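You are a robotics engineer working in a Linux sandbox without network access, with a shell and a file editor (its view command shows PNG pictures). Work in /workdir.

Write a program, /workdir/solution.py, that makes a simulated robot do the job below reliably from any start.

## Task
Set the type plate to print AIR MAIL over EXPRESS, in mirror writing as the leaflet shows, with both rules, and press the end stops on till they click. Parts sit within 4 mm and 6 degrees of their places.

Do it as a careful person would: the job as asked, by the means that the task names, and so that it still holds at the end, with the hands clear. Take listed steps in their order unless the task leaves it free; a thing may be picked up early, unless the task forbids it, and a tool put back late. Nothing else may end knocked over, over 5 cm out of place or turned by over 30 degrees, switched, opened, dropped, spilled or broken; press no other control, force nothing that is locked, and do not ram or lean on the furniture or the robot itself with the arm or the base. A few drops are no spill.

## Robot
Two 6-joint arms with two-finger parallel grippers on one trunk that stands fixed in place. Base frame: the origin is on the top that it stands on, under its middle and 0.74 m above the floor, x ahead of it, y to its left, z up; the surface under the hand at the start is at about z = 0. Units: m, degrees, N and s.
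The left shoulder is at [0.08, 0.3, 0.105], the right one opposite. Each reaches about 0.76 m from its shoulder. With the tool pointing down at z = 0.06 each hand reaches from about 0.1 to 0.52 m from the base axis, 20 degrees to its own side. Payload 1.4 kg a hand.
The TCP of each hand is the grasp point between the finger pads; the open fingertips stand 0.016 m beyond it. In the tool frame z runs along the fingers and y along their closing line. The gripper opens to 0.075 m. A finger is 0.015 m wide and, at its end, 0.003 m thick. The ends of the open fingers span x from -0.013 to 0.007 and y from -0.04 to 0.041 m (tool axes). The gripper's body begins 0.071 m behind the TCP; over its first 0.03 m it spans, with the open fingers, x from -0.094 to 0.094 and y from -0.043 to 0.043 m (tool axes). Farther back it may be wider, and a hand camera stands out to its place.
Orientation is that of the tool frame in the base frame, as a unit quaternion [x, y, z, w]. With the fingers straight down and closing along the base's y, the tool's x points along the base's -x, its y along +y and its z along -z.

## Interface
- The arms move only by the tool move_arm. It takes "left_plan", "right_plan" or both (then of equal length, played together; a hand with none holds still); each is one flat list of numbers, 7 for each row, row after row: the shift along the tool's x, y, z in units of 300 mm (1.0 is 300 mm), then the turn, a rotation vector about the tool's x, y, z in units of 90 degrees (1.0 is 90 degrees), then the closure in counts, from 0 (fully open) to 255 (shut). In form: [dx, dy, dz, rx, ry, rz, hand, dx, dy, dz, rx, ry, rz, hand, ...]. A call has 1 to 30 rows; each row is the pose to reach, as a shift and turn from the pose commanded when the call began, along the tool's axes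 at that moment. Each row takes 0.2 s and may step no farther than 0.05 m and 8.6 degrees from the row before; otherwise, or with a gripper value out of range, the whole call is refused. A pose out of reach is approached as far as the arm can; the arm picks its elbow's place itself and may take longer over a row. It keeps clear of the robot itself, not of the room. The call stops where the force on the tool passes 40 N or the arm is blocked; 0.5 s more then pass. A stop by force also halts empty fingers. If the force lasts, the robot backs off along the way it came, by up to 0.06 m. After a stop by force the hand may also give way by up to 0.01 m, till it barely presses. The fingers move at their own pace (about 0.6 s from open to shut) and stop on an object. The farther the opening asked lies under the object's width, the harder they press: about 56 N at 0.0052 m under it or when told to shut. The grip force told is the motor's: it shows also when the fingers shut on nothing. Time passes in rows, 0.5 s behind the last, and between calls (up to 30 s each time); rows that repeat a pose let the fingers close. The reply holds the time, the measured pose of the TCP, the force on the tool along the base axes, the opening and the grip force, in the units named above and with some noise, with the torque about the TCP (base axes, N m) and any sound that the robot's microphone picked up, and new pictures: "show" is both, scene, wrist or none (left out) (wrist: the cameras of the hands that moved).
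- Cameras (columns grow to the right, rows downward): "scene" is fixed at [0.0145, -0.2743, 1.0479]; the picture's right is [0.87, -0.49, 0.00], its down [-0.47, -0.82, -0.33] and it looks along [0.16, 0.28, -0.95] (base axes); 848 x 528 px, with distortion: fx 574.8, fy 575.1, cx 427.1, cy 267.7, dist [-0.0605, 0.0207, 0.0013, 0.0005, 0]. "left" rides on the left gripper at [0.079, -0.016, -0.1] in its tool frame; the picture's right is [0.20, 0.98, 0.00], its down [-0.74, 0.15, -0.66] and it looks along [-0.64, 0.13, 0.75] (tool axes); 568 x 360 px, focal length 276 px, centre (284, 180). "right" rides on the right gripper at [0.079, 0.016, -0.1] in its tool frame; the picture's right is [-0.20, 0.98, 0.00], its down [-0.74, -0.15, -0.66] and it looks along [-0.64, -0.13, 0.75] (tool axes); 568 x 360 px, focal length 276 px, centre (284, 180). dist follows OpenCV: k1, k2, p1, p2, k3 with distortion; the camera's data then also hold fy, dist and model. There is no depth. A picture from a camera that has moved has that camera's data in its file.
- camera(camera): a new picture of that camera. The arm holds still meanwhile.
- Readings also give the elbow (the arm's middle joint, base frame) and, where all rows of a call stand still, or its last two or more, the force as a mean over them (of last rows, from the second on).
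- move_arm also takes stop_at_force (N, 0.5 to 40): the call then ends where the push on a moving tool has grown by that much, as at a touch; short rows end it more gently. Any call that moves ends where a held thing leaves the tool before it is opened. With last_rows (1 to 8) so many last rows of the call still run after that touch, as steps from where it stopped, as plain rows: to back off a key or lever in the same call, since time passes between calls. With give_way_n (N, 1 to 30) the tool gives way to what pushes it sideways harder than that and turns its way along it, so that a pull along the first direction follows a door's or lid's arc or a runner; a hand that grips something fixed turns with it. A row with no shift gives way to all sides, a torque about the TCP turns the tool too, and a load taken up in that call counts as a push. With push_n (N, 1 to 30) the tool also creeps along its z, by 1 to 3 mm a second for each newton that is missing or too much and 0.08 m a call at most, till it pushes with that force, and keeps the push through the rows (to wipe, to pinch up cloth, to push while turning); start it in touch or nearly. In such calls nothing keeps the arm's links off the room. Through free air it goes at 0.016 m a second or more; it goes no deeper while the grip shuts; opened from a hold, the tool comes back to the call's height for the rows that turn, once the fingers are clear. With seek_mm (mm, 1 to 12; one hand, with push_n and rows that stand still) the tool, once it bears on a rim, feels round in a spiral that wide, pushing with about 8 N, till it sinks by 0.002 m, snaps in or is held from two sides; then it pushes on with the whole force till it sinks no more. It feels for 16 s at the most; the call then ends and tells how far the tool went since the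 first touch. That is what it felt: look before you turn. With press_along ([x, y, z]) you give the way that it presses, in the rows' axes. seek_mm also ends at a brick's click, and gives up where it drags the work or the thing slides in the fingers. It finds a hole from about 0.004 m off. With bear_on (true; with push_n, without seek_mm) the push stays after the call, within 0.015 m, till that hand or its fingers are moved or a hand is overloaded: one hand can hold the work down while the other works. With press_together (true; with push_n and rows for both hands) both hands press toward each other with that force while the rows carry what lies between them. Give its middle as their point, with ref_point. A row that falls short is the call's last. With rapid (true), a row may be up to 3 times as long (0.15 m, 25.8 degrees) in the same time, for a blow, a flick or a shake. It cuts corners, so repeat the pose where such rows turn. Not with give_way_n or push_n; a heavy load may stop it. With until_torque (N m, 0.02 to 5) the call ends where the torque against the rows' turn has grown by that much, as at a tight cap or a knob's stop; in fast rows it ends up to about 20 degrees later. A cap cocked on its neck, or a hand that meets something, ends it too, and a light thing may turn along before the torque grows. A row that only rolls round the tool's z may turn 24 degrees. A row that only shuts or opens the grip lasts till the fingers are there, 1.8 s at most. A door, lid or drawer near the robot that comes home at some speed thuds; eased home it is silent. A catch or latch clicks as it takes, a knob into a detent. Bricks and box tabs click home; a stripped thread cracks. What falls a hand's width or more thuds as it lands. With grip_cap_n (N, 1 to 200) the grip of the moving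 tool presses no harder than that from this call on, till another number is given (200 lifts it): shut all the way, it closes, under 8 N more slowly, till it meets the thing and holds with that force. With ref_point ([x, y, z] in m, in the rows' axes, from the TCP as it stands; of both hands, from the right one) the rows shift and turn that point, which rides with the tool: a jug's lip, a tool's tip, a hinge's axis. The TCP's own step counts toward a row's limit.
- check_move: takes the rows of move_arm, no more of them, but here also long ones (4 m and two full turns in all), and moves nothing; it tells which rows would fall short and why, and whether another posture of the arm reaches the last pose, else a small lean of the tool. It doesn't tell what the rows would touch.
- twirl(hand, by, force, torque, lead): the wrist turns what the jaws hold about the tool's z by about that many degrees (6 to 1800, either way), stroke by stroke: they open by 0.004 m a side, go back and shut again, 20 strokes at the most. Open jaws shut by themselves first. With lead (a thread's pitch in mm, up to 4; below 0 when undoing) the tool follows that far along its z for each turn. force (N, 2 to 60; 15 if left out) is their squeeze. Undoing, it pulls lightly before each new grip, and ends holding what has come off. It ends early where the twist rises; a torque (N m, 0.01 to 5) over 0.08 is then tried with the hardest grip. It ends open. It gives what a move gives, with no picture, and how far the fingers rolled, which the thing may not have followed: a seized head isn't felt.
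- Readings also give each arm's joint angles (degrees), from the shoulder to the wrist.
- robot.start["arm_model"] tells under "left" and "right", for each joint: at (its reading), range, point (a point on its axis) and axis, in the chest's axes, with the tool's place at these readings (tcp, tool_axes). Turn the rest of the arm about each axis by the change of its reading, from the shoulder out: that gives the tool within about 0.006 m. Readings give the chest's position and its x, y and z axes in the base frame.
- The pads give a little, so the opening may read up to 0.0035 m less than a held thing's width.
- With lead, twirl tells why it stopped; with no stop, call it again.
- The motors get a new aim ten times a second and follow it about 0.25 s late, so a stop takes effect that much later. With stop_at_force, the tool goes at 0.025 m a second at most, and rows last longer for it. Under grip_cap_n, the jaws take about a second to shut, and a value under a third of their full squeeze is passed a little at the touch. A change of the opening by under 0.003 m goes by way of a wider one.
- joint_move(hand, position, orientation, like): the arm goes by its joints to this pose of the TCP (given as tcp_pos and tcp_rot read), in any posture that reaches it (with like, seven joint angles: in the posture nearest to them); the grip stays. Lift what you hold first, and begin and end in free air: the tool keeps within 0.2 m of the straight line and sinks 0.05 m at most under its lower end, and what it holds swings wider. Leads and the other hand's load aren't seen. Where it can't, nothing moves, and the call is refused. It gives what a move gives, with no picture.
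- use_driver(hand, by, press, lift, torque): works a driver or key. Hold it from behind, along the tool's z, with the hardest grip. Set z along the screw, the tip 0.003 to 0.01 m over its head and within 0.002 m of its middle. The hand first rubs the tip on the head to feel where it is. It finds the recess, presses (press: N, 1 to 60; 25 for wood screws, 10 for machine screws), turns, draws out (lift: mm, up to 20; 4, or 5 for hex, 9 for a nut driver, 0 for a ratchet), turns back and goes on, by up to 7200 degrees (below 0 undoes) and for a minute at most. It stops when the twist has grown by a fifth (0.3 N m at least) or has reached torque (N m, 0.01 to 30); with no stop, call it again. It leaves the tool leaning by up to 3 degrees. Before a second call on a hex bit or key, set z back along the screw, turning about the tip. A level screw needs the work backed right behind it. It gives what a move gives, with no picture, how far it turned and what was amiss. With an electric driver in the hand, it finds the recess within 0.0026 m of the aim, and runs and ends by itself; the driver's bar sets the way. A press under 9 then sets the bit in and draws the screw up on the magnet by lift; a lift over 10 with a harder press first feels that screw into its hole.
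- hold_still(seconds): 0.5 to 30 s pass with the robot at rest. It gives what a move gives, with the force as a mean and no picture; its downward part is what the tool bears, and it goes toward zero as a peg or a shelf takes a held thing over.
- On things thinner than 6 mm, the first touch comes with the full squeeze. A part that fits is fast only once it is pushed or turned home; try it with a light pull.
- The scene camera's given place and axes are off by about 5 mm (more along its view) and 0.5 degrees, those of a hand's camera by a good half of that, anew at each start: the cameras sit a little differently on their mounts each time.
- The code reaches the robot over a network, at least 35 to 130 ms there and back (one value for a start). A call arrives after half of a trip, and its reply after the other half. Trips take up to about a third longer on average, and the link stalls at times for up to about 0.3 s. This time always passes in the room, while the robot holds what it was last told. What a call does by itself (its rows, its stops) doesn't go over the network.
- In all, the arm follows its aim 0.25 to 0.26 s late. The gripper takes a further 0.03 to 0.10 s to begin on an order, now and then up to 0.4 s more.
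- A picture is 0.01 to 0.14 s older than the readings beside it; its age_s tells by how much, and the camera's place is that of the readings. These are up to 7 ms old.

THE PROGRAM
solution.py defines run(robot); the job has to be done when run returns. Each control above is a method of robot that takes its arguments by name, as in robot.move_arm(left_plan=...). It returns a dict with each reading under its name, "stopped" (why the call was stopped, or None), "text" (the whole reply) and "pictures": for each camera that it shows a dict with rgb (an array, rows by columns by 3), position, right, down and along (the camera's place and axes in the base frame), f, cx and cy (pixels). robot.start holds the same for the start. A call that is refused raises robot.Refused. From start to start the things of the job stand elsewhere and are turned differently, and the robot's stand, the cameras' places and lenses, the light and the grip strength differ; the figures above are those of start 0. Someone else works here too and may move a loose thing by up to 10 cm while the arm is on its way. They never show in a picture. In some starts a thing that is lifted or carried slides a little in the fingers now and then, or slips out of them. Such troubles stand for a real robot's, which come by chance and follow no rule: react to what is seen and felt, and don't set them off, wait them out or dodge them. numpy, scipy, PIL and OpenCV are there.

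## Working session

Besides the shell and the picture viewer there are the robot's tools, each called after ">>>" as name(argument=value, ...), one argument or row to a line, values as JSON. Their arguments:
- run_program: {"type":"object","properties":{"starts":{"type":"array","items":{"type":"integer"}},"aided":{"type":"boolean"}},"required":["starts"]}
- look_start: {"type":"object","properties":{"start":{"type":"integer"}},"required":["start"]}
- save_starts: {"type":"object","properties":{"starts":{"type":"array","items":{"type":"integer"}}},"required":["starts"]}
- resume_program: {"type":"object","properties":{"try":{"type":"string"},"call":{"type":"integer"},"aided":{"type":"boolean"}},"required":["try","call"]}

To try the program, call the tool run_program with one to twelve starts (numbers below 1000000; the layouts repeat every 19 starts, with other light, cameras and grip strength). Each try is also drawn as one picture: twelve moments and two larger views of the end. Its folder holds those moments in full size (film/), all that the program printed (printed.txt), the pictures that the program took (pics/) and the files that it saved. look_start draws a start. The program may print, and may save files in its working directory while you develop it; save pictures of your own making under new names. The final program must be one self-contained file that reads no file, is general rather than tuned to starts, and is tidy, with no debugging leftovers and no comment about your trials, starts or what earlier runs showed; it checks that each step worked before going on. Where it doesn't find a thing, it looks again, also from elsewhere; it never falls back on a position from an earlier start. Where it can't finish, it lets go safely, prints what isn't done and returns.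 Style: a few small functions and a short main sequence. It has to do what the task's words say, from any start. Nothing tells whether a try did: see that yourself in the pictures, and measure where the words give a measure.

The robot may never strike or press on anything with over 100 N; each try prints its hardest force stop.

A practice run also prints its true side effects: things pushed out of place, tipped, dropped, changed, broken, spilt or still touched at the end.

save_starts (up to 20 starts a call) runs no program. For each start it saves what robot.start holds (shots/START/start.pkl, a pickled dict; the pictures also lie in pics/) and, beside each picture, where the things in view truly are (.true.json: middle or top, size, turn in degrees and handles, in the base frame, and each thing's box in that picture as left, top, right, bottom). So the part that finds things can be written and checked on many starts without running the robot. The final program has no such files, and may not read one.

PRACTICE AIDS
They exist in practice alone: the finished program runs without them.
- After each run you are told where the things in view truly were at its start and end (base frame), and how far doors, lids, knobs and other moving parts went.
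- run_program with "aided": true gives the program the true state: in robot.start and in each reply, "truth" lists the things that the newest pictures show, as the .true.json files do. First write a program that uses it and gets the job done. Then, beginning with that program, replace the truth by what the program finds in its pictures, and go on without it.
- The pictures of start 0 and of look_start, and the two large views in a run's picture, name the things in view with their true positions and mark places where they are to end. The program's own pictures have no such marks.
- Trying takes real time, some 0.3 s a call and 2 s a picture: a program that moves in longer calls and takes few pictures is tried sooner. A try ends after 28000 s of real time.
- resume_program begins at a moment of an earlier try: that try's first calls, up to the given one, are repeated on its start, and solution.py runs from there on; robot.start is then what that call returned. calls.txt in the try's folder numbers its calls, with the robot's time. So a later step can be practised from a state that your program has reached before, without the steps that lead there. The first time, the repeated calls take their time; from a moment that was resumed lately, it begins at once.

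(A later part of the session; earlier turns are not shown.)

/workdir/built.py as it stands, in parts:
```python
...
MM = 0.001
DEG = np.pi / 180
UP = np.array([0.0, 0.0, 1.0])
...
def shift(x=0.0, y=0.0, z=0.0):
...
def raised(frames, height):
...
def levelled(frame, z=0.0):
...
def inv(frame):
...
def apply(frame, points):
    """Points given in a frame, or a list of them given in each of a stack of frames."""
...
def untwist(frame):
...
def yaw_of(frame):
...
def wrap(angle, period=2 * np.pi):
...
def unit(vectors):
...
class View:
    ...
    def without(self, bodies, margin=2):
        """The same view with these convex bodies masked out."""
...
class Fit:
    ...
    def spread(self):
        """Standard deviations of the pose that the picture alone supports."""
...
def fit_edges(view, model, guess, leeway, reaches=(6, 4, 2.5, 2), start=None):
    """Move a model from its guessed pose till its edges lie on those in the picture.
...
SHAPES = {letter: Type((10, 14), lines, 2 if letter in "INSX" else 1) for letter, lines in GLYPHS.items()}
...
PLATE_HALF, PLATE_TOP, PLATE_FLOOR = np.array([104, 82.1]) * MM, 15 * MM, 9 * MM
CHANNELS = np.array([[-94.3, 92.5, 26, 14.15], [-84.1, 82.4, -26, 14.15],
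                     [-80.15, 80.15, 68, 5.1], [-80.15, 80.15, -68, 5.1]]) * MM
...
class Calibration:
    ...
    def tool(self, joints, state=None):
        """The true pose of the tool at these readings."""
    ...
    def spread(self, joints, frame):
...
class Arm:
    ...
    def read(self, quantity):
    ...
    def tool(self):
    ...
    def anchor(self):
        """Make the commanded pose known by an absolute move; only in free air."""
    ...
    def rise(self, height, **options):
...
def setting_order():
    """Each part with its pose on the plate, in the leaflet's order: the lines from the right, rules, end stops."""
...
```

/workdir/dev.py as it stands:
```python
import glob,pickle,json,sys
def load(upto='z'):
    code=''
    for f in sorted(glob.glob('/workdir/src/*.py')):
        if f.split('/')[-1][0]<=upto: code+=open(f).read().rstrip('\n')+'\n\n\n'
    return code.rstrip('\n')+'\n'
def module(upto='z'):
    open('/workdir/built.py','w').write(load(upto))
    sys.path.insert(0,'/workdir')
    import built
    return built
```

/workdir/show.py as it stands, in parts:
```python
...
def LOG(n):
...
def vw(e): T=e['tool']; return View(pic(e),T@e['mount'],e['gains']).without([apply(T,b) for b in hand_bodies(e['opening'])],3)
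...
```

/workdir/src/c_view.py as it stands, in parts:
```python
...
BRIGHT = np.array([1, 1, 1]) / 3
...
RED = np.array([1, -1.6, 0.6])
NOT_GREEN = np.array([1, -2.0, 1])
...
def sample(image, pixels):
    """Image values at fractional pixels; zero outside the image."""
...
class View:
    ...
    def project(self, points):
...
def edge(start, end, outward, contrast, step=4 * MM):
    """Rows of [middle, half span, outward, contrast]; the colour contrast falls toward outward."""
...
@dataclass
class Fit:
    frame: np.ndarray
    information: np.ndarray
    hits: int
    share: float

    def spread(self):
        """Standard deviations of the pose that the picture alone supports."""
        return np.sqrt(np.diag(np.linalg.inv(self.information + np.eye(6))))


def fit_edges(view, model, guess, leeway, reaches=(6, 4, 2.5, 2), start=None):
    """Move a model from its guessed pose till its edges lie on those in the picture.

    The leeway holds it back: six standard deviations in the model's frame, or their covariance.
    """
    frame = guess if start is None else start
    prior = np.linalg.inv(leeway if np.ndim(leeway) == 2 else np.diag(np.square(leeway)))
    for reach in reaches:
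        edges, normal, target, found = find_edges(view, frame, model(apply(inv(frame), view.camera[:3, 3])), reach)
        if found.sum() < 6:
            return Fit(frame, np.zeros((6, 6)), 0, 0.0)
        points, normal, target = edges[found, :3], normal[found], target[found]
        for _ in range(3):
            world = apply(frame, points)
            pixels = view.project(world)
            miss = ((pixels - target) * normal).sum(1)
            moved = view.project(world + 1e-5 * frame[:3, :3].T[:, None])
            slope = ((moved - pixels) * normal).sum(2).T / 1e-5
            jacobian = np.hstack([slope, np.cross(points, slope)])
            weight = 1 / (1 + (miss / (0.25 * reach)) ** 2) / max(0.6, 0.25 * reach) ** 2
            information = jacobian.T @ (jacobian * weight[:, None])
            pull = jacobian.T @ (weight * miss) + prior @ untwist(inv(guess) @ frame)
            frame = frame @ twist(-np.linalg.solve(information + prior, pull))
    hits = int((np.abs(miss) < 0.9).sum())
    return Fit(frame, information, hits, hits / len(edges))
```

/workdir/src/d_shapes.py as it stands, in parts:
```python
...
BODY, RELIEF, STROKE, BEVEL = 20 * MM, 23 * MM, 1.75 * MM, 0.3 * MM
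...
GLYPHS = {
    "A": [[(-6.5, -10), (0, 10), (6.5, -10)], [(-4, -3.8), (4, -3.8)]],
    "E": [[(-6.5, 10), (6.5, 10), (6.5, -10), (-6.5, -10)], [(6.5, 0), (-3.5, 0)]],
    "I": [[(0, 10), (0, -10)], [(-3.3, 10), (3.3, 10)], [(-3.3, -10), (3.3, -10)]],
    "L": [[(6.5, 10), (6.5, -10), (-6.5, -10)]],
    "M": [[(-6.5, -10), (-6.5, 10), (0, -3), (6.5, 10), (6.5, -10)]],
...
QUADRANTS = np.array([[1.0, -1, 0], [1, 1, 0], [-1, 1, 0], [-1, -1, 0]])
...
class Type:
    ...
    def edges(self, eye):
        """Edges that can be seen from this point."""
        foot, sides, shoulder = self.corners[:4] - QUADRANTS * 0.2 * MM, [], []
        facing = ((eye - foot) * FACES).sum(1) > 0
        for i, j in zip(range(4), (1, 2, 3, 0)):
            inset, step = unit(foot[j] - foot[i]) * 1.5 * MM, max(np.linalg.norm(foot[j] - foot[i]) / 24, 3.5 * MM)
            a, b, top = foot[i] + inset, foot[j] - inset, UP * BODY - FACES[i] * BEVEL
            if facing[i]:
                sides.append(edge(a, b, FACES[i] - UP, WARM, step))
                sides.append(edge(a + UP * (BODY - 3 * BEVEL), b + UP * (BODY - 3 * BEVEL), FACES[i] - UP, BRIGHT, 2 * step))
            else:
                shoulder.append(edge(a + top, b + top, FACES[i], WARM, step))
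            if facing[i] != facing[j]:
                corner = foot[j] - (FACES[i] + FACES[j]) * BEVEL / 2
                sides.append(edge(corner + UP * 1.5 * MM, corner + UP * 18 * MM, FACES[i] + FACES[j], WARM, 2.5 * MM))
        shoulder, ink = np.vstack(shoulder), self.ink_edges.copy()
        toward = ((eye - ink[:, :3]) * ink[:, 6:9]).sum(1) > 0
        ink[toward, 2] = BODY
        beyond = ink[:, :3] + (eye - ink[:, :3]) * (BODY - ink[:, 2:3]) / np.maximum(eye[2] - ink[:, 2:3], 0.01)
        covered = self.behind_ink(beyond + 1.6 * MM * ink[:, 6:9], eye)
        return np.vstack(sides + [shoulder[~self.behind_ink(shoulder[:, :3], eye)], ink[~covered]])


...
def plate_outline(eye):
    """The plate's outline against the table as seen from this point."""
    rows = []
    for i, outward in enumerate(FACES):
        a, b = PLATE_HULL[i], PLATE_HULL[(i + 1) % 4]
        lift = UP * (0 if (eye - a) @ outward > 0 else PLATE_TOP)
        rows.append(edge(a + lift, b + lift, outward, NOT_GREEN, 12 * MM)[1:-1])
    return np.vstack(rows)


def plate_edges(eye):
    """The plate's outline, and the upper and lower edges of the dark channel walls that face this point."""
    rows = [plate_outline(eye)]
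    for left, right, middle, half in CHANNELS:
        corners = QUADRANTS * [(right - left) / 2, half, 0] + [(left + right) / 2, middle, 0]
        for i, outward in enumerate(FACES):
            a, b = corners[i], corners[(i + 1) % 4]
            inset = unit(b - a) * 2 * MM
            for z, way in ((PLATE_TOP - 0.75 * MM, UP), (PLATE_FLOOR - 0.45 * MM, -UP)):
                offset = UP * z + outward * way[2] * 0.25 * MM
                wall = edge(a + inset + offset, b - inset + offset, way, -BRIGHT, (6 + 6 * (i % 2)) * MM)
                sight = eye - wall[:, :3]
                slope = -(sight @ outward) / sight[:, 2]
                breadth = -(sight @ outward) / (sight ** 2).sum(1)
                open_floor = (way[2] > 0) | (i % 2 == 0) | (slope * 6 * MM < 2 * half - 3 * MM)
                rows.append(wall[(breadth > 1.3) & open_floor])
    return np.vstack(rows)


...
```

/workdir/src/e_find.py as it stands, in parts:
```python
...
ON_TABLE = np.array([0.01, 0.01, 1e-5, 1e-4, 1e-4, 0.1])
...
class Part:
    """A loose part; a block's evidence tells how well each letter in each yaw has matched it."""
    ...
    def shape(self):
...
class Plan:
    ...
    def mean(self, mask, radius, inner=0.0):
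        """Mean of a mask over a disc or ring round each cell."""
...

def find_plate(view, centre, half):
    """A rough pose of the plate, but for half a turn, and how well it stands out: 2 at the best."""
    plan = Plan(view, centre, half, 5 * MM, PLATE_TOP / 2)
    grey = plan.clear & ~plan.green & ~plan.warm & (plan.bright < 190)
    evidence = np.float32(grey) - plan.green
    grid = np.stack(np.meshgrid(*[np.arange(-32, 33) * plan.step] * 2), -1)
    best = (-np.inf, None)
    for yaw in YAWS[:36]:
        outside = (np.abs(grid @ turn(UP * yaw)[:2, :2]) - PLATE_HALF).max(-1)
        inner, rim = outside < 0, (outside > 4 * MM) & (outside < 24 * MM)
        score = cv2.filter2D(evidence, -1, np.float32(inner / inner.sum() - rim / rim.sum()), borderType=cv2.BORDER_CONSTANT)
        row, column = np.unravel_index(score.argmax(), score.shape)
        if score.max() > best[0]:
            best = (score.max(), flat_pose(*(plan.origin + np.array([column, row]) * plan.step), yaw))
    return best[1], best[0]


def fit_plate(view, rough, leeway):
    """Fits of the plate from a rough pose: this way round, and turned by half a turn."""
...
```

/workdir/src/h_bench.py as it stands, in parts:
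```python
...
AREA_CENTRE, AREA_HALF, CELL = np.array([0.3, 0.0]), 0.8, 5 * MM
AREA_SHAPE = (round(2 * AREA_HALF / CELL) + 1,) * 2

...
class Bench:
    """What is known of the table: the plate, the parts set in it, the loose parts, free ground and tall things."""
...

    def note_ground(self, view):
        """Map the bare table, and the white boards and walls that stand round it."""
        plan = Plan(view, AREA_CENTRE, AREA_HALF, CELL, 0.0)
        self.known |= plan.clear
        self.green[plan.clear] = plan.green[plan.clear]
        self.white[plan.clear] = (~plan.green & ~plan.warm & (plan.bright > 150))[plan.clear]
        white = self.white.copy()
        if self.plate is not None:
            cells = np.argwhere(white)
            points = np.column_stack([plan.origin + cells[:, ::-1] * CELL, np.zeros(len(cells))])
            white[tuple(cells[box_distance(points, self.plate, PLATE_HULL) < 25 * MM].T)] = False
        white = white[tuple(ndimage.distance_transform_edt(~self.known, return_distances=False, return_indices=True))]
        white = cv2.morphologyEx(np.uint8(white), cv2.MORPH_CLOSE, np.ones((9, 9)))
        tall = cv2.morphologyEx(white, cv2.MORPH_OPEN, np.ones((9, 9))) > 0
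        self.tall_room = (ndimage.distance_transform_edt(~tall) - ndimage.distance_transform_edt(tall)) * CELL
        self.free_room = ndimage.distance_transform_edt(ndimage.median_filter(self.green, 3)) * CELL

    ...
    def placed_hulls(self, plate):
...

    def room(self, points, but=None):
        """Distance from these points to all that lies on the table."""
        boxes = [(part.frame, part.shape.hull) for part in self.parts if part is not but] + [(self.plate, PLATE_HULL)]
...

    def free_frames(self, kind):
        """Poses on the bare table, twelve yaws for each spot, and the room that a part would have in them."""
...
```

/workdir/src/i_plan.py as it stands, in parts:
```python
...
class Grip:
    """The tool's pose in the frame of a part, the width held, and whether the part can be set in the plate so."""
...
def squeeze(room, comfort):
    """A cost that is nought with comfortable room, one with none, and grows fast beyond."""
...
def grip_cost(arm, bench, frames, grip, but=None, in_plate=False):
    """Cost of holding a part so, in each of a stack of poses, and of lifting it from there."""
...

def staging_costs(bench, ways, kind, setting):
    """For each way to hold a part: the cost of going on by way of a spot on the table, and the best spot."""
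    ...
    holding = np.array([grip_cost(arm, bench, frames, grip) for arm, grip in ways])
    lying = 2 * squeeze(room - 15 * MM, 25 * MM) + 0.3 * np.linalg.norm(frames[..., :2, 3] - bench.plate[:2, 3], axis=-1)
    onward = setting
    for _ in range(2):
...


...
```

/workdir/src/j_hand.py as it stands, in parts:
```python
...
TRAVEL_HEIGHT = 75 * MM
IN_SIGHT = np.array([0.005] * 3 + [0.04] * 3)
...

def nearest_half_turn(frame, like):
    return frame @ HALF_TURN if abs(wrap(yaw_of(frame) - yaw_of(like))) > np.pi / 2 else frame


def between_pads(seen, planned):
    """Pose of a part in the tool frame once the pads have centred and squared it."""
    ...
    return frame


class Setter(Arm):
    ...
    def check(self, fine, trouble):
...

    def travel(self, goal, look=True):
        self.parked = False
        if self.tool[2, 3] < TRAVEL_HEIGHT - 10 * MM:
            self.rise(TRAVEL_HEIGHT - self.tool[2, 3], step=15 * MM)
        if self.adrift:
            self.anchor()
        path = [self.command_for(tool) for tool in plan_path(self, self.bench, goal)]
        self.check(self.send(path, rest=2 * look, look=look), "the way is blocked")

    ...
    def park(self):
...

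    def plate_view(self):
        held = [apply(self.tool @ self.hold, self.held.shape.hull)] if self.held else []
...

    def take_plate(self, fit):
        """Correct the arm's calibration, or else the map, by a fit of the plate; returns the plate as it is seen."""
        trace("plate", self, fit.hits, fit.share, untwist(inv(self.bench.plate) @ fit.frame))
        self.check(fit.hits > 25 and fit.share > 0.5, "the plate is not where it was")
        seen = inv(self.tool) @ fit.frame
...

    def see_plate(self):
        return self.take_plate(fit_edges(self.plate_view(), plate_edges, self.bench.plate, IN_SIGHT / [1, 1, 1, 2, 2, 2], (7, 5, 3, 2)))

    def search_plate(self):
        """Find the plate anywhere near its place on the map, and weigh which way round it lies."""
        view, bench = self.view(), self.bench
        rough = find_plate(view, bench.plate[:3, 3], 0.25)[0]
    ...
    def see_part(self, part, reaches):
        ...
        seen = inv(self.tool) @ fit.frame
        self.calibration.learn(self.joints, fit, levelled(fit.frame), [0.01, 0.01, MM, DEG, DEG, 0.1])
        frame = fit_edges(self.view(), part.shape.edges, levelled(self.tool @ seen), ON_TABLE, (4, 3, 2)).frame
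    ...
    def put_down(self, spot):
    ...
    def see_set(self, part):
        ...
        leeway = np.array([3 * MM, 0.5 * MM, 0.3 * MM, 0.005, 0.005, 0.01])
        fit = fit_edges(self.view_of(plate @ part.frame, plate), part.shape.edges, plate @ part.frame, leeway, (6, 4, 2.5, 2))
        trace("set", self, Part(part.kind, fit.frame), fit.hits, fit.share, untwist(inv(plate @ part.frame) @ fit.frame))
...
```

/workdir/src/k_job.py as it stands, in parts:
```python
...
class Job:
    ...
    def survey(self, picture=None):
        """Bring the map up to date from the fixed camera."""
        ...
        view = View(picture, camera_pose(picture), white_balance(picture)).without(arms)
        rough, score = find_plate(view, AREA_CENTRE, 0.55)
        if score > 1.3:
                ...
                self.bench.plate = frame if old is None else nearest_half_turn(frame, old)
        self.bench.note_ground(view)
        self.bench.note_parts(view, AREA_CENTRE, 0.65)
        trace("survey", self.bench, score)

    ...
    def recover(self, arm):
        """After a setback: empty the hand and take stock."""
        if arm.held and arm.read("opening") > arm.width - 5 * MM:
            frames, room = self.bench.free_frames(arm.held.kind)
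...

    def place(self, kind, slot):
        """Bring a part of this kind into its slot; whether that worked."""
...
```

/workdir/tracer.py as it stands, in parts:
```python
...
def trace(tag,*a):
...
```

View /workdir/v/m.png

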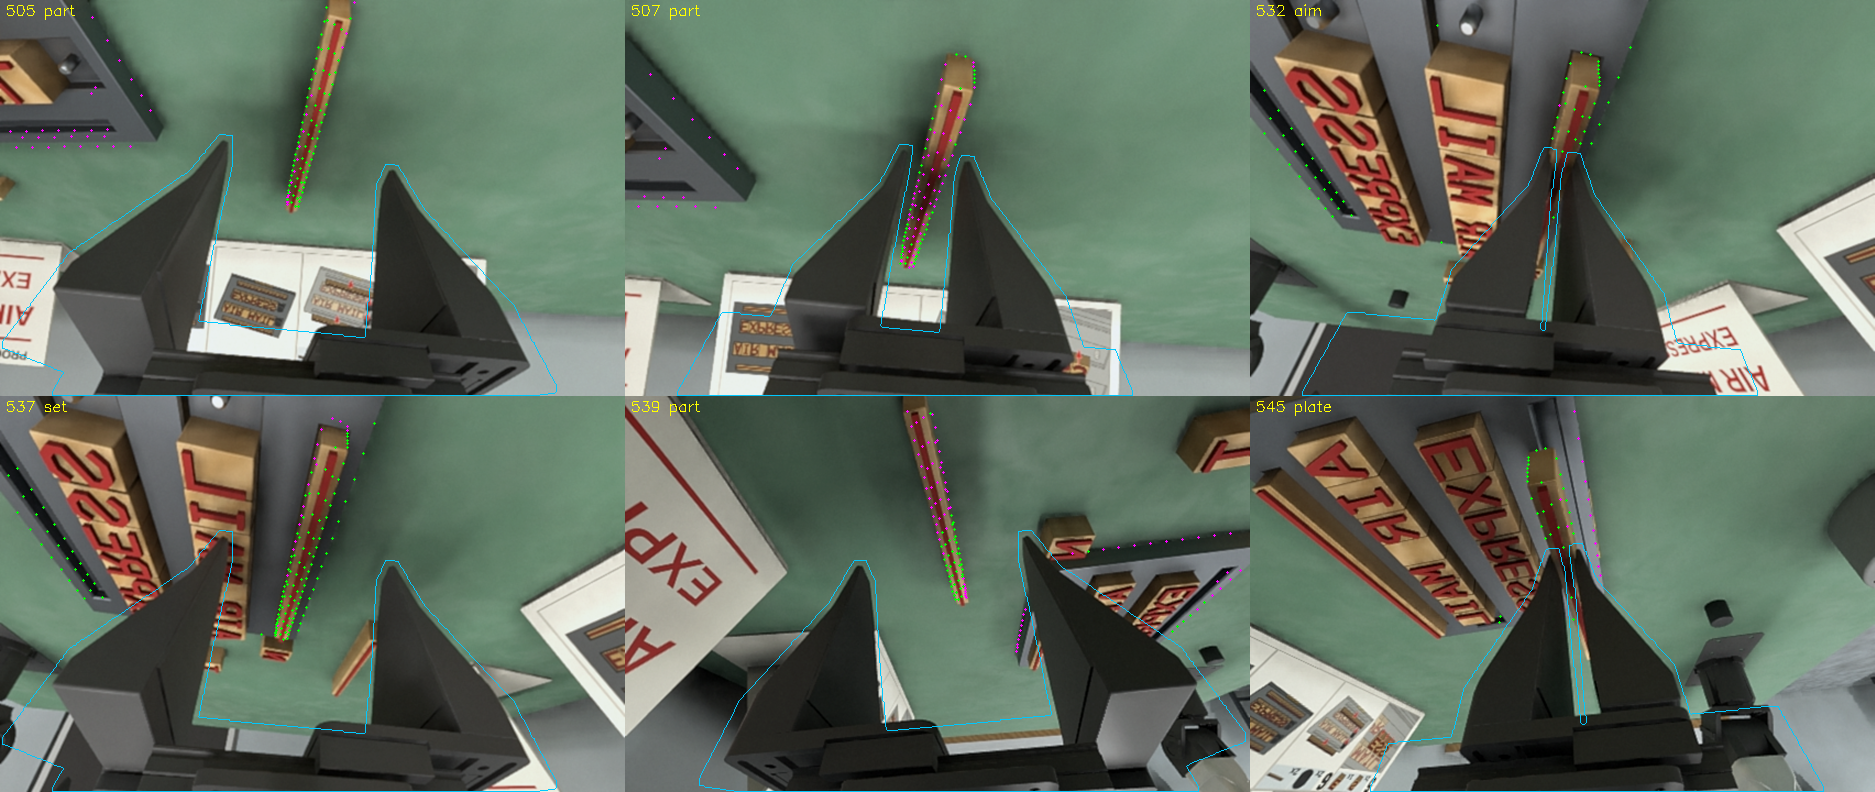

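```bash
cd /workdir; cat > t25.py <<'E'
from show import *
L=LOG('017')
order=setting_order()
def row_model(items):
    def edges(eye):
        rows=[]
        for k,F in items:
            E=SHAPES[k].edges(apply(inv(F),eye)); E=E[(E[:,10]<-1)].copy(); E[:,:3]=apply(F,E[:,:3]); rows.append(E)
        return np.vstack(rows)
    return edges
for e in L:
    if e['tag']=='set' and len(e['set'])>=3 and e['kind']!='rule':
        v=vw(e); P=fit_edges(v.without([apply(e['plate']@F,SHAPES[k].hull) for k,F in e['set']]),plate_edges,e['plate'],[.004]*3+[.02]*3,(7,5,3,2))
        items=[(k,shift(CHANNELS[i//8,1]-.01005-.0201*(i%8),CHANNELS[i//8,2],PLATE_FLOOR)) for i,(k,F) in enumerate(e['set'])]
        f=fit_edges(v,row_model(items),P.frame,[.004]*3+[.003]*3,(5,3,2))
        print(e['n'],e['h'],P.hits,f.hits,round(f.share,2),untwist(inv(P.frame)@f.frame)*U,'sd',(P.spread()*U)[:3],(f.spread()*U)[:3])
E
python3 t25.py
```

```text
113 left 63 31 0.76 [-0.26  0.24 -1.01  0.01 -0.06 -0.02] sd [0.36 0.1  0.16] [1.93 0.75 2.05]
141 right 85 27 0.63 [-0.25 -0.12 -0.14 -0.01  0.04 -0.02] sd [0.62 0.12 0.11] [1.02 1.05 0.97]
176 left 81 39 0.7 [-0.65 -0.05 -0.71  0.   -0.08  0.03] sd [0.56 0.07 0.09] [1.96 0.61 1.72]
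204 left 78 46 0.68 [ 1.01  0.16 -1.47  0.02 -0.07 -0.04] sd [0.68 0.1  0.11] [1.89 0.54 1.53]
235 left 79 49 0.64 [ 1.59  0.19 -1.87  0.02 -0.07  0.01] sd [0.73 0.11 0.12] [1.49 0.56 1.14]
266 right 68 29 0.55 [-2.32  0.26 -2.47 -0.02 -0.   -0.07] sd [0.31 0.15 0.18] [1.51 0.55 1.53]
301 left 41 51 0.81 [ 0.29  0.48 -1.41  0.02  0.03 -0.06] sd [0.3  0.16 0.23] [0.34 0.35 0.61]
335 left 41 66 0.75 [ 0.45  0.77 -1.72  0.05 -0.01 -0.14] sd [0.4  0.16 0.22] [0.36 0.28 0.52]
363 right 49 68 0.55 [-1.31  0.45 -1.1   0.01  0.09 -0.1 ] sd [1.74 0.29 0.46] [0.25 0.24 0.24]
391 right 54 93 0.74 [-0.65  0.18 -1.1   0.03  0.16  0.02] sd [1.48 0.26 0.26] [0.23 0.21 0.13]
429 right 57 67 0.51 [-0.98  0.16 -1.16  0.05  0.06  0.14] sd [1.13 0.15 0.31] [0.22 0.2  0.23]
466 right 56 77 0.59 [-0.3   0.03 -0.96 -0.1   0.06  0.  ] sd [0.63 0.15 0.19] [0.22 0.15 0.21]
503 right 46 75 0.58 [-0.16 -0.24 -0.34 -0.11  0.1  -0.25] sd [0.51 0.22 0.23] [0.44 0.16 0.5 ]
```

```bash
cd /workdir; python3 - <<'E'
s=open('src/c_view.py').read()
s=s.replace('''    hits: int
    share: float
''','''    hits: int
    share: float
    least_share: float
''')
s=s.replace('''class Fit:
''','''class Fit:
    """A fitted pose, the edge pieces that agree with it, their share, and their share along x or y if that is less."""
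''')
s=s.replace("return Fit(frame, np.zeros((6, 6)), 0, 0.0)","return Fit(frame, np.zeros((6, 6)), 0, 0.0, 0.0)")
s=s.replace('''    hits = int((np.abs(miss) < 0.9).sum())
    return Fit(frame, information, hits, hits / len(edges))''','''    found[found] = np.abs(miss) < 0.9
    crosswise = np.abs(edges[:, 4]) > np.abs(edges[:, 3])
    shares = [found[group].mean() for group in (crosswise, ~crosswise) if group.sum() > 7]
    return Fit(frame, information, int(found.sum()), found.mean(), min(shares + [found.mean()]))''')
open('src/c_view.py','w').write(s)

s=open('src/d_shapes.py').read()
s=s.replace("rows.append(edge(a + lift, b + lift, outward, NOT_GREEN, 12 * MM)[1:-1])","rows.append(edge(a + lift, b + lift, outward, NOT_GREEN, (6 + 3 * (i % 2)) * MM)[1:-1])")
s=s.replace("way, -BRIGHT, (6 + 6 * (i % 2)) * MM)","way, -BRIGHT, (4 + 6 * (i % 2)) * MM)")
s=s.replace("foot, sides, shoulder = self.corners[:4] - QUADRANTS * 0.2 * MM, [], []","foot, sides, shoulder = self.corners[:4] - QUADRANTS * [0.35 * MM, 0.1 * MM, 0], [], []")
open('src/d_shapes.py','w').write(s)

s=open('src/e_find.py').read()
s=s.replace("grey = plan.clear & ~plan.green & ~plan.warm & (plan.bright < 190)\n    evidence = np.float32(grey) - plan.green","evidence = np.float32(plan.clear & ~plan.green & (plan.bright < 190)) - plan.green")
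open('src/e_find.py','w').write(s)

s=open('src/h_bench.py').read()
s=s.replace('''    def room(self''','''    def landmarks(self, view):
        """Edges in the plate's frame: those of the plate that its parts leave in sight, and the nearer letters."""
        eye = apply(inv(self.plate), view.camera[:3, 3])
        rows = plate_edges(eye)
        clear = view.without(self.placed_hulls(self.plate), 3).clear
        rows = [rows[sample(clear, view.project(apply(self.plate, rows[:, :3]))) > 0.99]]
        for part in self.placed:
            if part.kind in GLYPHS and unit(eye - part.place - UP * RELIEF)[2] > 0.5:
                ink = part.shape.edges(eye - part.place)
                rows.append(ink[(ink[:, 9:] == RED).all(1)] + np.r_[part.place - UP * SEEN_LOWER, np.zeros(9)])
        return np.vstack(rows)

    def room(self''')
s=s.replace("AREA_SHAPE =","SEEN_LOWER = 0.8 * MM\nAREA_SHAPE =")
open('src/h_bench.py','w').write(s)

s=open('src/j_hand.py').read()
a=s.index('    def plate_view('); b=s.index('    def take_plate(')
s=s[:a]+s[b:]
s=s.replace("self.check(fit.hits > 25 and fit.share > 0.5,","self.check(fit.hits > 15 and fit.share > 0.45 and fit.least_share > 0.3,")
s=s.replace('trace("plate", self, fit.hits, fit.share,','trace("plate", self, fit.hits, fit.share, fit.least_share,')
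a=s.index('    def see_plate('); b=s.index('    def search_plate(')
s=s[:a]+'''    def see_plate(self):
        view = self.view().without([apply(self.tool @ self.hold, self.held.shape.hull)] if self.held else [])
        landmarks = self.bench.landmarks(view)
        return self.take_plate(fit_edges(view, lambda _: landmarks, self.bench.plate, IN_SIGHT / [1, 1, 1, 2, 2, 2], (7, 5, 3, 2)))

'''+s[b:]
s=s.replace("levelled(fit.frame), [0.01, 0.01, MM, DEG, DEG, 0.1])","levelled(fit.frame), [0.01, 0.01, (3 if part.kind == \"rule\" else 1) * MM, DEG, DEG, 0.1])")
s=s.replace("part.shape.edges, plate @ part.frame, leeway, (6, 4, 2.5, 2))","part.shape.edges, raised(plate @ part.frame, -SEEN_LOWER), leeway, (6, 4, 2.5, 2))")
open('src/j_hand.py','w').write(s)

s=open('src/k_job.py').read()
a=s.index('        rough, score = find_plate'); b=s.index('        self.bench.note_ground')
s=s[:a]+'''        self.bench.note_plate(view)
'''+s[b:]
s=s.replace('trace("survey", self.bench, score)','trace("survey", self.bench)')
a=s.index('        if arm.held and arm.read'); b=s.index('    def place(')
s=s[:a]+'''        arm.lift()
        self.survey()
        if arm.held and arm.read("opening") > arm.width - 5 * MM:
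            frames, room = self.bench.free_frames(arm.held.kind)
            cost = grip_cost(arm, self.bench, frames, Grip(inv(arm.hold), arm.width, 0, False)) + lying_cost(self.bench, frames, room)
            arm.put_down(frames.reshape(-1, 4, 4)[cost.argmin()])
        arm.held = None
        for other in self.arms:
            other.park()
        self.survey()

'''+s[b:]
open('src/k_job.py','w').write(s)

s=open('src/h_bench.py').read()
s=s.replace('''    def note_ground(''','''    def note_plate(self, view):
        """Find the plate in the fixed camera's view; once the hands have seen it, only a clear shift near by counts."""
        centre, half = (self.plate[:3, 3], 0.26) if self.way_round else (AREA_CENTRE, 0.55)
        rough, score = find_plate(view, centre, half)
        if score < 1.5:
            return
        frame = fit_plate(view, rough, ON_TABLE)[0].frame
        if not self.way_round:
            self.plate = frame
        elif np.linalg.norm(frame[:3, 3] - centre) > 8 * MM or abs(wrap(yaw_of(frame) - yaw_of(self.plate), np.pi)) > 3 * DEG:
            self.plate = nearest_half_turn(frame, self.plate)

    def note_ground(''')
open('src/h_bench.py','w').write(s)
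s=open('src/j_hand.py').read()
a=s.index('def nearest_half_turn'); b=s.index('def between_pads')
fn=s[a:b]; s=s[:a]+s[b:]
s=s.replace('''    def travel(self, goal, look=True):
        self.parked = False
        if self.tool[2, 3] < TRAVEL_HEIGHT - 10 * MM:
            self.rise(TRAVEL_HEIGHT - self.tool[2, 3], step=15 * MM)
        if self.adrift:
            self.anchor()
''','''    def lift(self):
        if self.tool[2, 3] < TRAVEL_HEIGHT - 10 * MM:
            self.rise(TRAVEL_HEIGHT - self.command[2, 3] + self.calibration.state[2] * 0, step=10 * MM)
        if self.adrift:
            self.anchor()

    def travel(self, goal, look=True):
        self.parked = False
        self.lift()
''').replace("TRAVEL_HEIGHT - self.command[2, 3] + self.calibration.state[2] * 0","TRAVEL_HEIGHT + 5 * MM - self.tool[2, 3]")
open('src/j_hand.py','w').write(s)
s=open('src/e_find.py').read()
s=s.replace("def find_plate(",fn+"def find_plate(")
open('src/e_find.py','w').write(s)
s=open('src/i_plan.py').read()
s=s.replace("    lying = 2 * squeeze(room - 15 * MM, 25 * MM) + 0.3 * np.linalg.norm(frames[..., :2, 3] - bench.plate[:2, 3], axis=-1)\n","    lying = lying_cost(bench, frames, room)\n")
s=s.replace('''def staging_costs(''','''def lying_cost(bench, frames, room):
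    return 2 * squeeze(room - 15 * MM, 25 * MM) + 0.3 * np.linalg.norm(frames[..., :2, 3] - bench.plate[:2, 3], axis=-1)


def staging_costs(''')
open('src/i_plan.py','w').write(s)
E
python3 build.py
cat > t26.py <<'E'
from show import *
L=LOG(sys.argv[1]); b=Bench()
for e in L[int(sys.argv[2])::int(sys.argv[3])]:
    if e['tag'] in('plate','aim','held','set','sunk','slide') and e.get('pic'):
        b.plate=e['plate']; b.placed=[Part(k,shift(CHANNELS[i//8,1]-.01005-.0201*(i%8),CHANNELS[i//8,2],PLATE_FLOOR) if i<15 else F) for i,(k,F) in enumerate(e['set'])]
        v=vw(e).without([apply(e['tool']@e['H'],SHAPES[e['kind']].hull)] if 'H' in e else []); t=time.time(); lm=b.landmarks(v)
        f=fit_edges(v,lambda _:lm,b.plate,IN_SIGHT/[1,1,1,2,2,2],(7,5,3,2)); t=time.time()-t
        if f.hits>90 and f.share>.9 and 0: continue
        g=[fit_edges(v,lambda _:lm,b.plate@shift(d),IN_SIGHT/[1,1,1,2,2,2],(7,5,3,2)) for d in(.02,-.03)]
        print(e['n'],e['h'][0],len(e['set']),f.hits,f'{f.share:.2f} {f.least_share:.2f}',(untwist(inv(b.plate)@f.frame)*U).round(1),(f.spread()*U)[:3].round(1),'false',[(round(x.share,2).item(),round(x.least_share,2).item()) for x in g if x.hits])
E
python3 t26.py 017 20 17;  python3 t26.py 017 545 17
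```

```text
1570 lines
20 l 0 96 0.98 0.94 [-0.5  0.1  0.1 -0.2 -0.1  0.1] [0.2 0.1 0.2] false [(0.58, 0.19), (0.53, 0.03)]
54 r 1 107 0.83 0.60 [-0.6  0.4 -0.4 -0.2 -0.2 -0. ] [0.2 0.1 0.1] false [(0.64, 0.38), (0.59, 0.03)]
71 r 1 106 0.83 0.55 [-0.4 -0.  -0.1 -0.  -0.   0. ] [0.2 0.1 0.1] false [(0.6, 0.06), (0.67, 0.14)]
88 l 2 105 0.98 0.97 [ 0.1 -0.2  0.1 -0.  -0.   0.1] [0.3 0.1 0.1] false [(0.66, 0.2), (0.55, 0.0)]
105 l 2 121 0.98 0.90 [ 0.1 -0.   0.2  0.  -0.  -0. ] [0.3 0.1 0.1] false [(0.74, 0.24), (0.73, 0.0)]
122 r 3 142 0.90 0.82 [-0.7 -0.5 -0.  -0.1  0.   0.1] [0.1 0.1 0.1] false [(0.58, 0.04), (0.55, 0.08)]
139 r 3 132 0.90 0.77 [-0.2 -0.   0.  -0.  -0.   0. ] [0.1 0.1 0.1] false [(0.64, 0.11), (0.66, 0.06)]
156 l 4 100 0.95 0.94 [-1.   1.   0.2 -0.   0.   0.2] [0.5 0.1 0.1] false [(0.66, 0.22), (0.61, 0.0)]
173 l 4 118 0.98 0.98 [ 0.4 -0.3  0.1  0.  -0.  -0. ] [0.5 0.1 0.1] false [(0.88, 0.25), (0.84, 0.0)]
190 l 5 118 0.97 0.87 [-0.8  0.1  0.1 -0.1 -0.1  0. ] [0.4 0.1 0.1] false [(0.8, 0.24), (0.85, 0.0)]
224 l 6 112 0.88 0.53 [-0.   0.  -0.1 -0.   0.   0. ] [0.1 0.1 0.1] false [(0.76, 0.2), (0.77, 0.0)]
241 r 7 36 1.00 1.00 [ 3.5  1.1  1.2 -0.   0.1 -0.2] [0.9 6.4 4.6] false [(0.17, 0.0)]
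258 r 7 112 0.94 0.91 [ 0.3  0.3 -0.2 -0.2  0.2  0.2] [0.1 0.1 0.1] false [(0.43, 0.02), (0.46, 0.0)]
292 l 8 101 0.85 0.71 [ 0.   0.2  0.3 -0.  -0.  -0. ] [0.1 0.1 0.1] false [(0.44, 0.07), (0.49, 0.06)]
309 l 9 108 0.84 0.72 [ 0.4  0.5  0.8 -0.2 -0.1 -0.1] [0.1 0.1 0.2] false [(0.4, 0.07), (0.37, 0.12)]
326 l 9 122 0.81 0.62 [ 0.2 -0.3  0.1  0.   0.1  0. ] [0.1 0.1 0.1] false [(0.46, 0.05), (0.49, 0.07)]
343 r 10 149 0.78 0.60 [-0.   0.4  0.1 -0.3  0.1 -0.1] [0.1 0.1 0.1] false [(0.45, 0.06), (0.44, 0.07)]
360 r 10 127 0.81 0.66 [-0.1  0.1  0.2  0.   0.   0.1] [0.1 0.1 0.1] false [(0.43, 0.07), (0.5, 0.05)]
377 r 11 99 0.93 0.88 [ 0.5  0.  -0.1  0.1  0.1  0.1] [0.1 0.1 0.1] false [(0.62, 0.08), (0.62, 0.17)]
411 r 12 134 0.70 0.52 [-0.8  0.1  0.2 -0.1 -0.1  0.1] [0.1 0.1 0.1] false [(0.46, 0.12), (0.36, 0.12)]
428 r 13 153 0.70 0.56 [-0.6  0.4  0.4 -0.   0.   0.1] [0.1 0.1 0.1] false [(0.37, 0.12), (0.28, 0.09)]
445 r 13 119 0.65 0.49 [ 0.2  0.4  0.1 -0.  -0.  -0.1] [0.1 0.1 0.1] false [(0.43, 0.11), (0.37, 0.17)]
462 r 13 111 0.62 0.44 [ 0.  -0.  -0.1  0.1  0.   0.1] [0.1 0.  0.1] false [(0.46, 0.13), (0.37, 0.15)]
479 r 14 123 0.73 0.58 [-0.2 -0.4  0.5 -0.1 -0.1 -0.1] [0.1 0.1 0.1] false [(0.38, 0.05), (0.31, 0.09)]
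496 r 14 130 0.79 0.65 [ 0.1  0.3  0.2  0.  -0.  -0.2] [0.1 0.  0.1] false [(0.44, 0.11), (0.3, 0.08)]
513 l 15 116 0.59 0.52 [-0.1 -0.8  0.1  0.  -0.2 -0.2] [0.2 0.1 0.2] false [(0.39, 0.2), (0.29, 0.11)]
530 l 15 97 0.62 0.52 [ 0.7 -0.4 -0.1  0.1 -0.1 -0.2] [0.2 0.1 0.1] false [(0.43, 0.2), (0.33, 0.17)]
545 r 16 117 0.58 0.51 [-0.3 -1.6  0.8 -1.   0.1  0.2] [0.2 0.1 0.1] false [(0.32, 0.18), (0.28, 0.2)]
```

```bash
cd /workdir; sed -i 's/rows.append(ink\[(ink\[:, 9:\] == RED).all(1)\] + /rows.append(ink[(ink[:, 9:] == RED).all(1)][::3] + /' src/h_bench.py
cat > build.py <<'E'
import dev,sys,re
code=dev.load()
if 'final' in sys.argv:
    code=open('/workdir/header.txt').read()+re.sub(r'(?m)^ *trace\(.*\n','',code)
else:
    code=open('/workdir/tracer.py').read()+code+'\n'.join(sys.argv[1:])+'\n'
open('/workdir/solution.py','w').write(code); compile(code,'s','exec'); print(len(code.split('\n')),'lines')
E
python3 build.py "setting_order=lambda o=setting_order(): o[15:]"
```

```text
1571 lines
```

>>> run_program(
  starts=[0,5],
)

```text
start 0: the program ran to its end; ended at 224 s after 92 calls; force stops 0; side effects: none; picture: runs/018_start0/film.png
truly, at the start (base frame, m): type plate middle [0.31, 0.0, 0.011], turned -90.0 degrees; letter a type block middle [0.433, 0.103, 0.012], turned -48.0 degrees; letter i type block middle [0.332, -0.412, 0.012], turned 22.0 degrees; letter r type block middle [0.269, 0.234, 0.012], turned -133.0 degrees; blank type block middle [0.427, -0.328, 0.01], turned 73.0 degrees; letter m type block middle [0.19, 0.047, 0.012], turned 34.0 degrees; letter a type block middle [0.419, 0.274, 0.012], turned -14.0 degrees; letter i type block middle [0.467, 0.351, 0.012], turned -58.0 degrees; letter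 l type block middle [0.232, 0.163, 0.012], turned -139.0 degrees; letter e type block middle [0.382, -0.359, 0.012], turned -10.0 degrees; letter x type block middle [0.453, 0.017, 0.012], turned 150.0 degrees; letter p type block middle [0.173, -0.117, 0.012], turned 129.0 degrees; letter r type block middle [0.255, 0.359, 0.012], turned -62.0 degrees; letter e type block middle [0.501, -0.072, 0.012], turned 25.0 degrees; letter s type block middle [0.225, -0.23, 0.012], turned 123.0 degrees; letter s type block middle [0.397, -0.23, 0.012], turned 25.0 degrees
truly, at the end (base frame, m): type plate middle [0.31, 0.0, 0.011], turned -90.0 degrees; letter a type block middle [0.433, 0.103, 0.012], turned -48.0 degrees; letter i type block middle [0.332, -0.412, 0.012], turned 22.0 degrees; letter r type block middle [0.269, 0.234, 0.012], turned -133.0 degrees; blank type block middle [0.427, -0.328, 0.01], turned 73.0 degrees; letter m type block middle [0.19, 0.047, 0.012], turned 34.0 degrees; letter a type block middle [0.419, 0.274, 0.012], turned -14.0 degrees; letter i type block middle [0.467, 0.351, 0.012], turned -58.0 degrees; letter l type block middle [0.232, 0.163, 0.012], turned -139.0 degrees; letter e type block middle [0.382, -0.359, 0.012], turned -10.0 degrees; letter x type block middle [0.453, 0.017, 0.012], turned 150.0 degrees; letter p type block middle [0.173, -0.117, 0.012], turned 129.0 degrees; letter r type block middle [0.255, 0.359, 0.012], turned -62.0 degrees; letter e type block middle [0.501, -0.072, 0.012], turned 25.0 degrees; letter s type block middle [0.225, -0.23, 0.012], turned 123.0 degrees; letter s type block middle [0.397, -0.23, 0.012], turned 25.0 degrees
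rule: the plate is not where it was
rule: the plate is not where it was
rule: the plate is not where it was
rule: the plate is not where it was
rule: the plate is not where it was
rule: the plate is not where it was
rule: the plate is not where it was
rule: the plate is not where it was
Not set: rule, stop, stop

start 5: the program crashed; ended at 479 s after 258 calls; force stops 0; side effects: none; picture: runs/018_start5/film.png
truly, at the start (base frame, m): type plate middle [0.31, 0.0, 0.011], turned -90.0 degrees; letter a type block middle [0.496, 0.087, 0.012], turned 156.0 degrees; letter i type block middle [0.469, -0.01, 0.012], turned 99.0 degrees; letter r type block middle [0.306, 0.152, 0.012], turned 128.0 degrees; blank type block middle [0.234, -0.356, 0.01], turned -35.0 degrees; letter m type block middle [0.089, 0.055, 0.012], turned 77.0 degrees; letter a type block middle [0.434, 0.047, 0.012], turned -144.0 degrees; letter i type block middle [0.29, 0.208, 0.012], turned 122.0 degrees; letter l type block middle [0.143, 0.082, 0.012], turned -15.0 degrees; letter e type block middle [0.462, -0.214, 0.012], turned 130.0 degrees; letter x type block middle [0.228, -0.145, 0.012], turned 1.0 degrees; letter p type block middle [0.165, -0.077, 0.012], turned -26.0 degrees; letter r type block middle [0.16, 0.015, 0.012], turned -52.0 degrees; letter e type block middle [0.382, 0.254, 0.012], turned -3.0 degrees; letter s type block middle [0.078, -0.127, 0.012], turned -72.0 degrees; letter s type block middle [0.368, -0.25, 0.012], turned -68.0 degrees
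truly, at the end (base frame, m): type plate middle [0.31, 0.0, 0.011], turned -90.0 degrees; letter a type block middle [0.496, 0.087, 0.012], turned 156.0 degrees; letter i type block middle [0.469, -0.01, 0.012], turned 99.0 degrees; letter r type block middle [0.306, 0.152, 0.012], turned 128.0 degrees; blank type block middle [0.234, -0.356, 0.01], turned -35.0 degrees; letter m type block middle [0.089, 0.055, 0.012], turned 77.0 degrees; letter a type block middle [0.434, 0.047, 0.012], turned -144.0 degrees; letter i type block middle [0.29, 0.208, 0.012], turned 122.0 degrees; letter l type block middle [0.143, 0.082, 0.012], turned -15.0 degrees; letter e type block middle [0.462, -0.214, 0.012], turned 130.0 degrees; letter x type block middle [0.228, -0.145, 0.012], turned 1.0 degrees; letter p type block middle [0.165, -0.077, 0.012], turned -26.0 degrees; letter r type block middle [0.16, 0.015, 0.012], turned -52.0 degrees; letter e type block middle [0.382, 0.254, 0.012], turned -3.0 degrees; letter s type block middle [0.078, -0.127, 0.012], turned -72.0 degrees; letter s type block middle [0.368, -0.25, 0.012], turned -68.0 degrees
t where it was
stop: the plate is not where it was
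stop: the plate is not where it was
stop: the plate is not where it was
stop: the plate is not where it was
Traceback (most recent call last):
  File "solution.py", line 1552, in place
    arm.set_in(slot)
    ~~~~~~~~~~^^^^^^
  File "solution.py", line 1444, in set_in
    self.aim(raised(entry, 27 * MM), [2 * MM, 2 * MM, 3 * MM, 1, 1, 1])
    ~~~~~~~~^^^^^^^^^^^^^^^^^^^^^^^^^^^^^^^^^^^^^^^^^^^^^^^^^^^^^^^^^^^
  File "solution.py", line 1386, in aim
    plate, miss = self.miss(target)
                  ~~~~~~~~~^^^^^^^^
  File "solution.py", line 1378, in miss
    plate = self.see_plate()
  File "solution.py", line 1262, in see_plate
    return self.take_plate(fit_edges(view, lambda _: landmarks, self.bench.plate, IN_SIGHT / [1, 1, 1, 2, 2, 2], (7, 5, 3, 2)))
           ~~~~~~~~~~~~~~~^^^^^^^^^^^^^^^^^^^^^^^^^^^^^^^^^^^^^^^^^^^^^^^^^^^^^^^^^^^^^^^^^^^^^^^^^^^^^^^^^^^^^^^^^^^^^^^^^^^^^
  File "solution.py", line 1253, in take_plate
    self.check(fit.hits > 15 and fit.share > 0.45 and fit.least_share > 0.3, "the plate is not where it was")
    ~~~~~~~~~~^^^^^^^^^^^^^^^^^^^^^^^^^^^^^^^^^^^^^^^^^^^^^^^^^^^^^^^^^^^^^^^^^^^^^^^^^^^^^^^^^^^^^^^^^^^^^^^
  File "solution.py", line 1218, in check
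    raise Setback(trouble)
<run_path>.Setback: the plate is not where it was

During handling of the above exception, another exception occurred:

Traceback (most recent call last):
  File "solution.py", line 1565, in run
    while steps and job.place(*steps[0]):
                    ~~~~~~~~~^^^^^^^^^^^
  File "solution.py", line 1557, in place
    self.recover(move.arm)
    ~~~~~~~~~~~~^^^^^^^^^^
  File "solution.py", line 1531, in recover
    arm.put_down(frames.reshape(-1, 4, 4)[cost.argmin()])
    ~~~~~~~~~~~~^^^^^^^^^^^^^^^^^^^^^^^^^^^^^^^^^^^^^^^^^
  File "solution.py", line 1366, in put_down
    self.travel(raised(spot @ inv(self.hold), HOVER))
    ~~~~~~~~~~~^^^^^^^^^^^^^^^^^^^^^^^^^^^^^^^^^^^^^^
  File "solution.py", line 1230, in travel
    self.check(self.send(path, rest=2 * look, look=look), "the way is blocked")
    ~~~~~~~~~~^^^^^^^^^^^^^^^^^^^^^^^^^^^^^^^^^^^^^^^^^^^^^^^^^^^^^^^^^^^^^^^^^
  File "solution.py", line 1218, in check
    raise Setback(trouble)
<run_path>.Setback: the way is blocked
```

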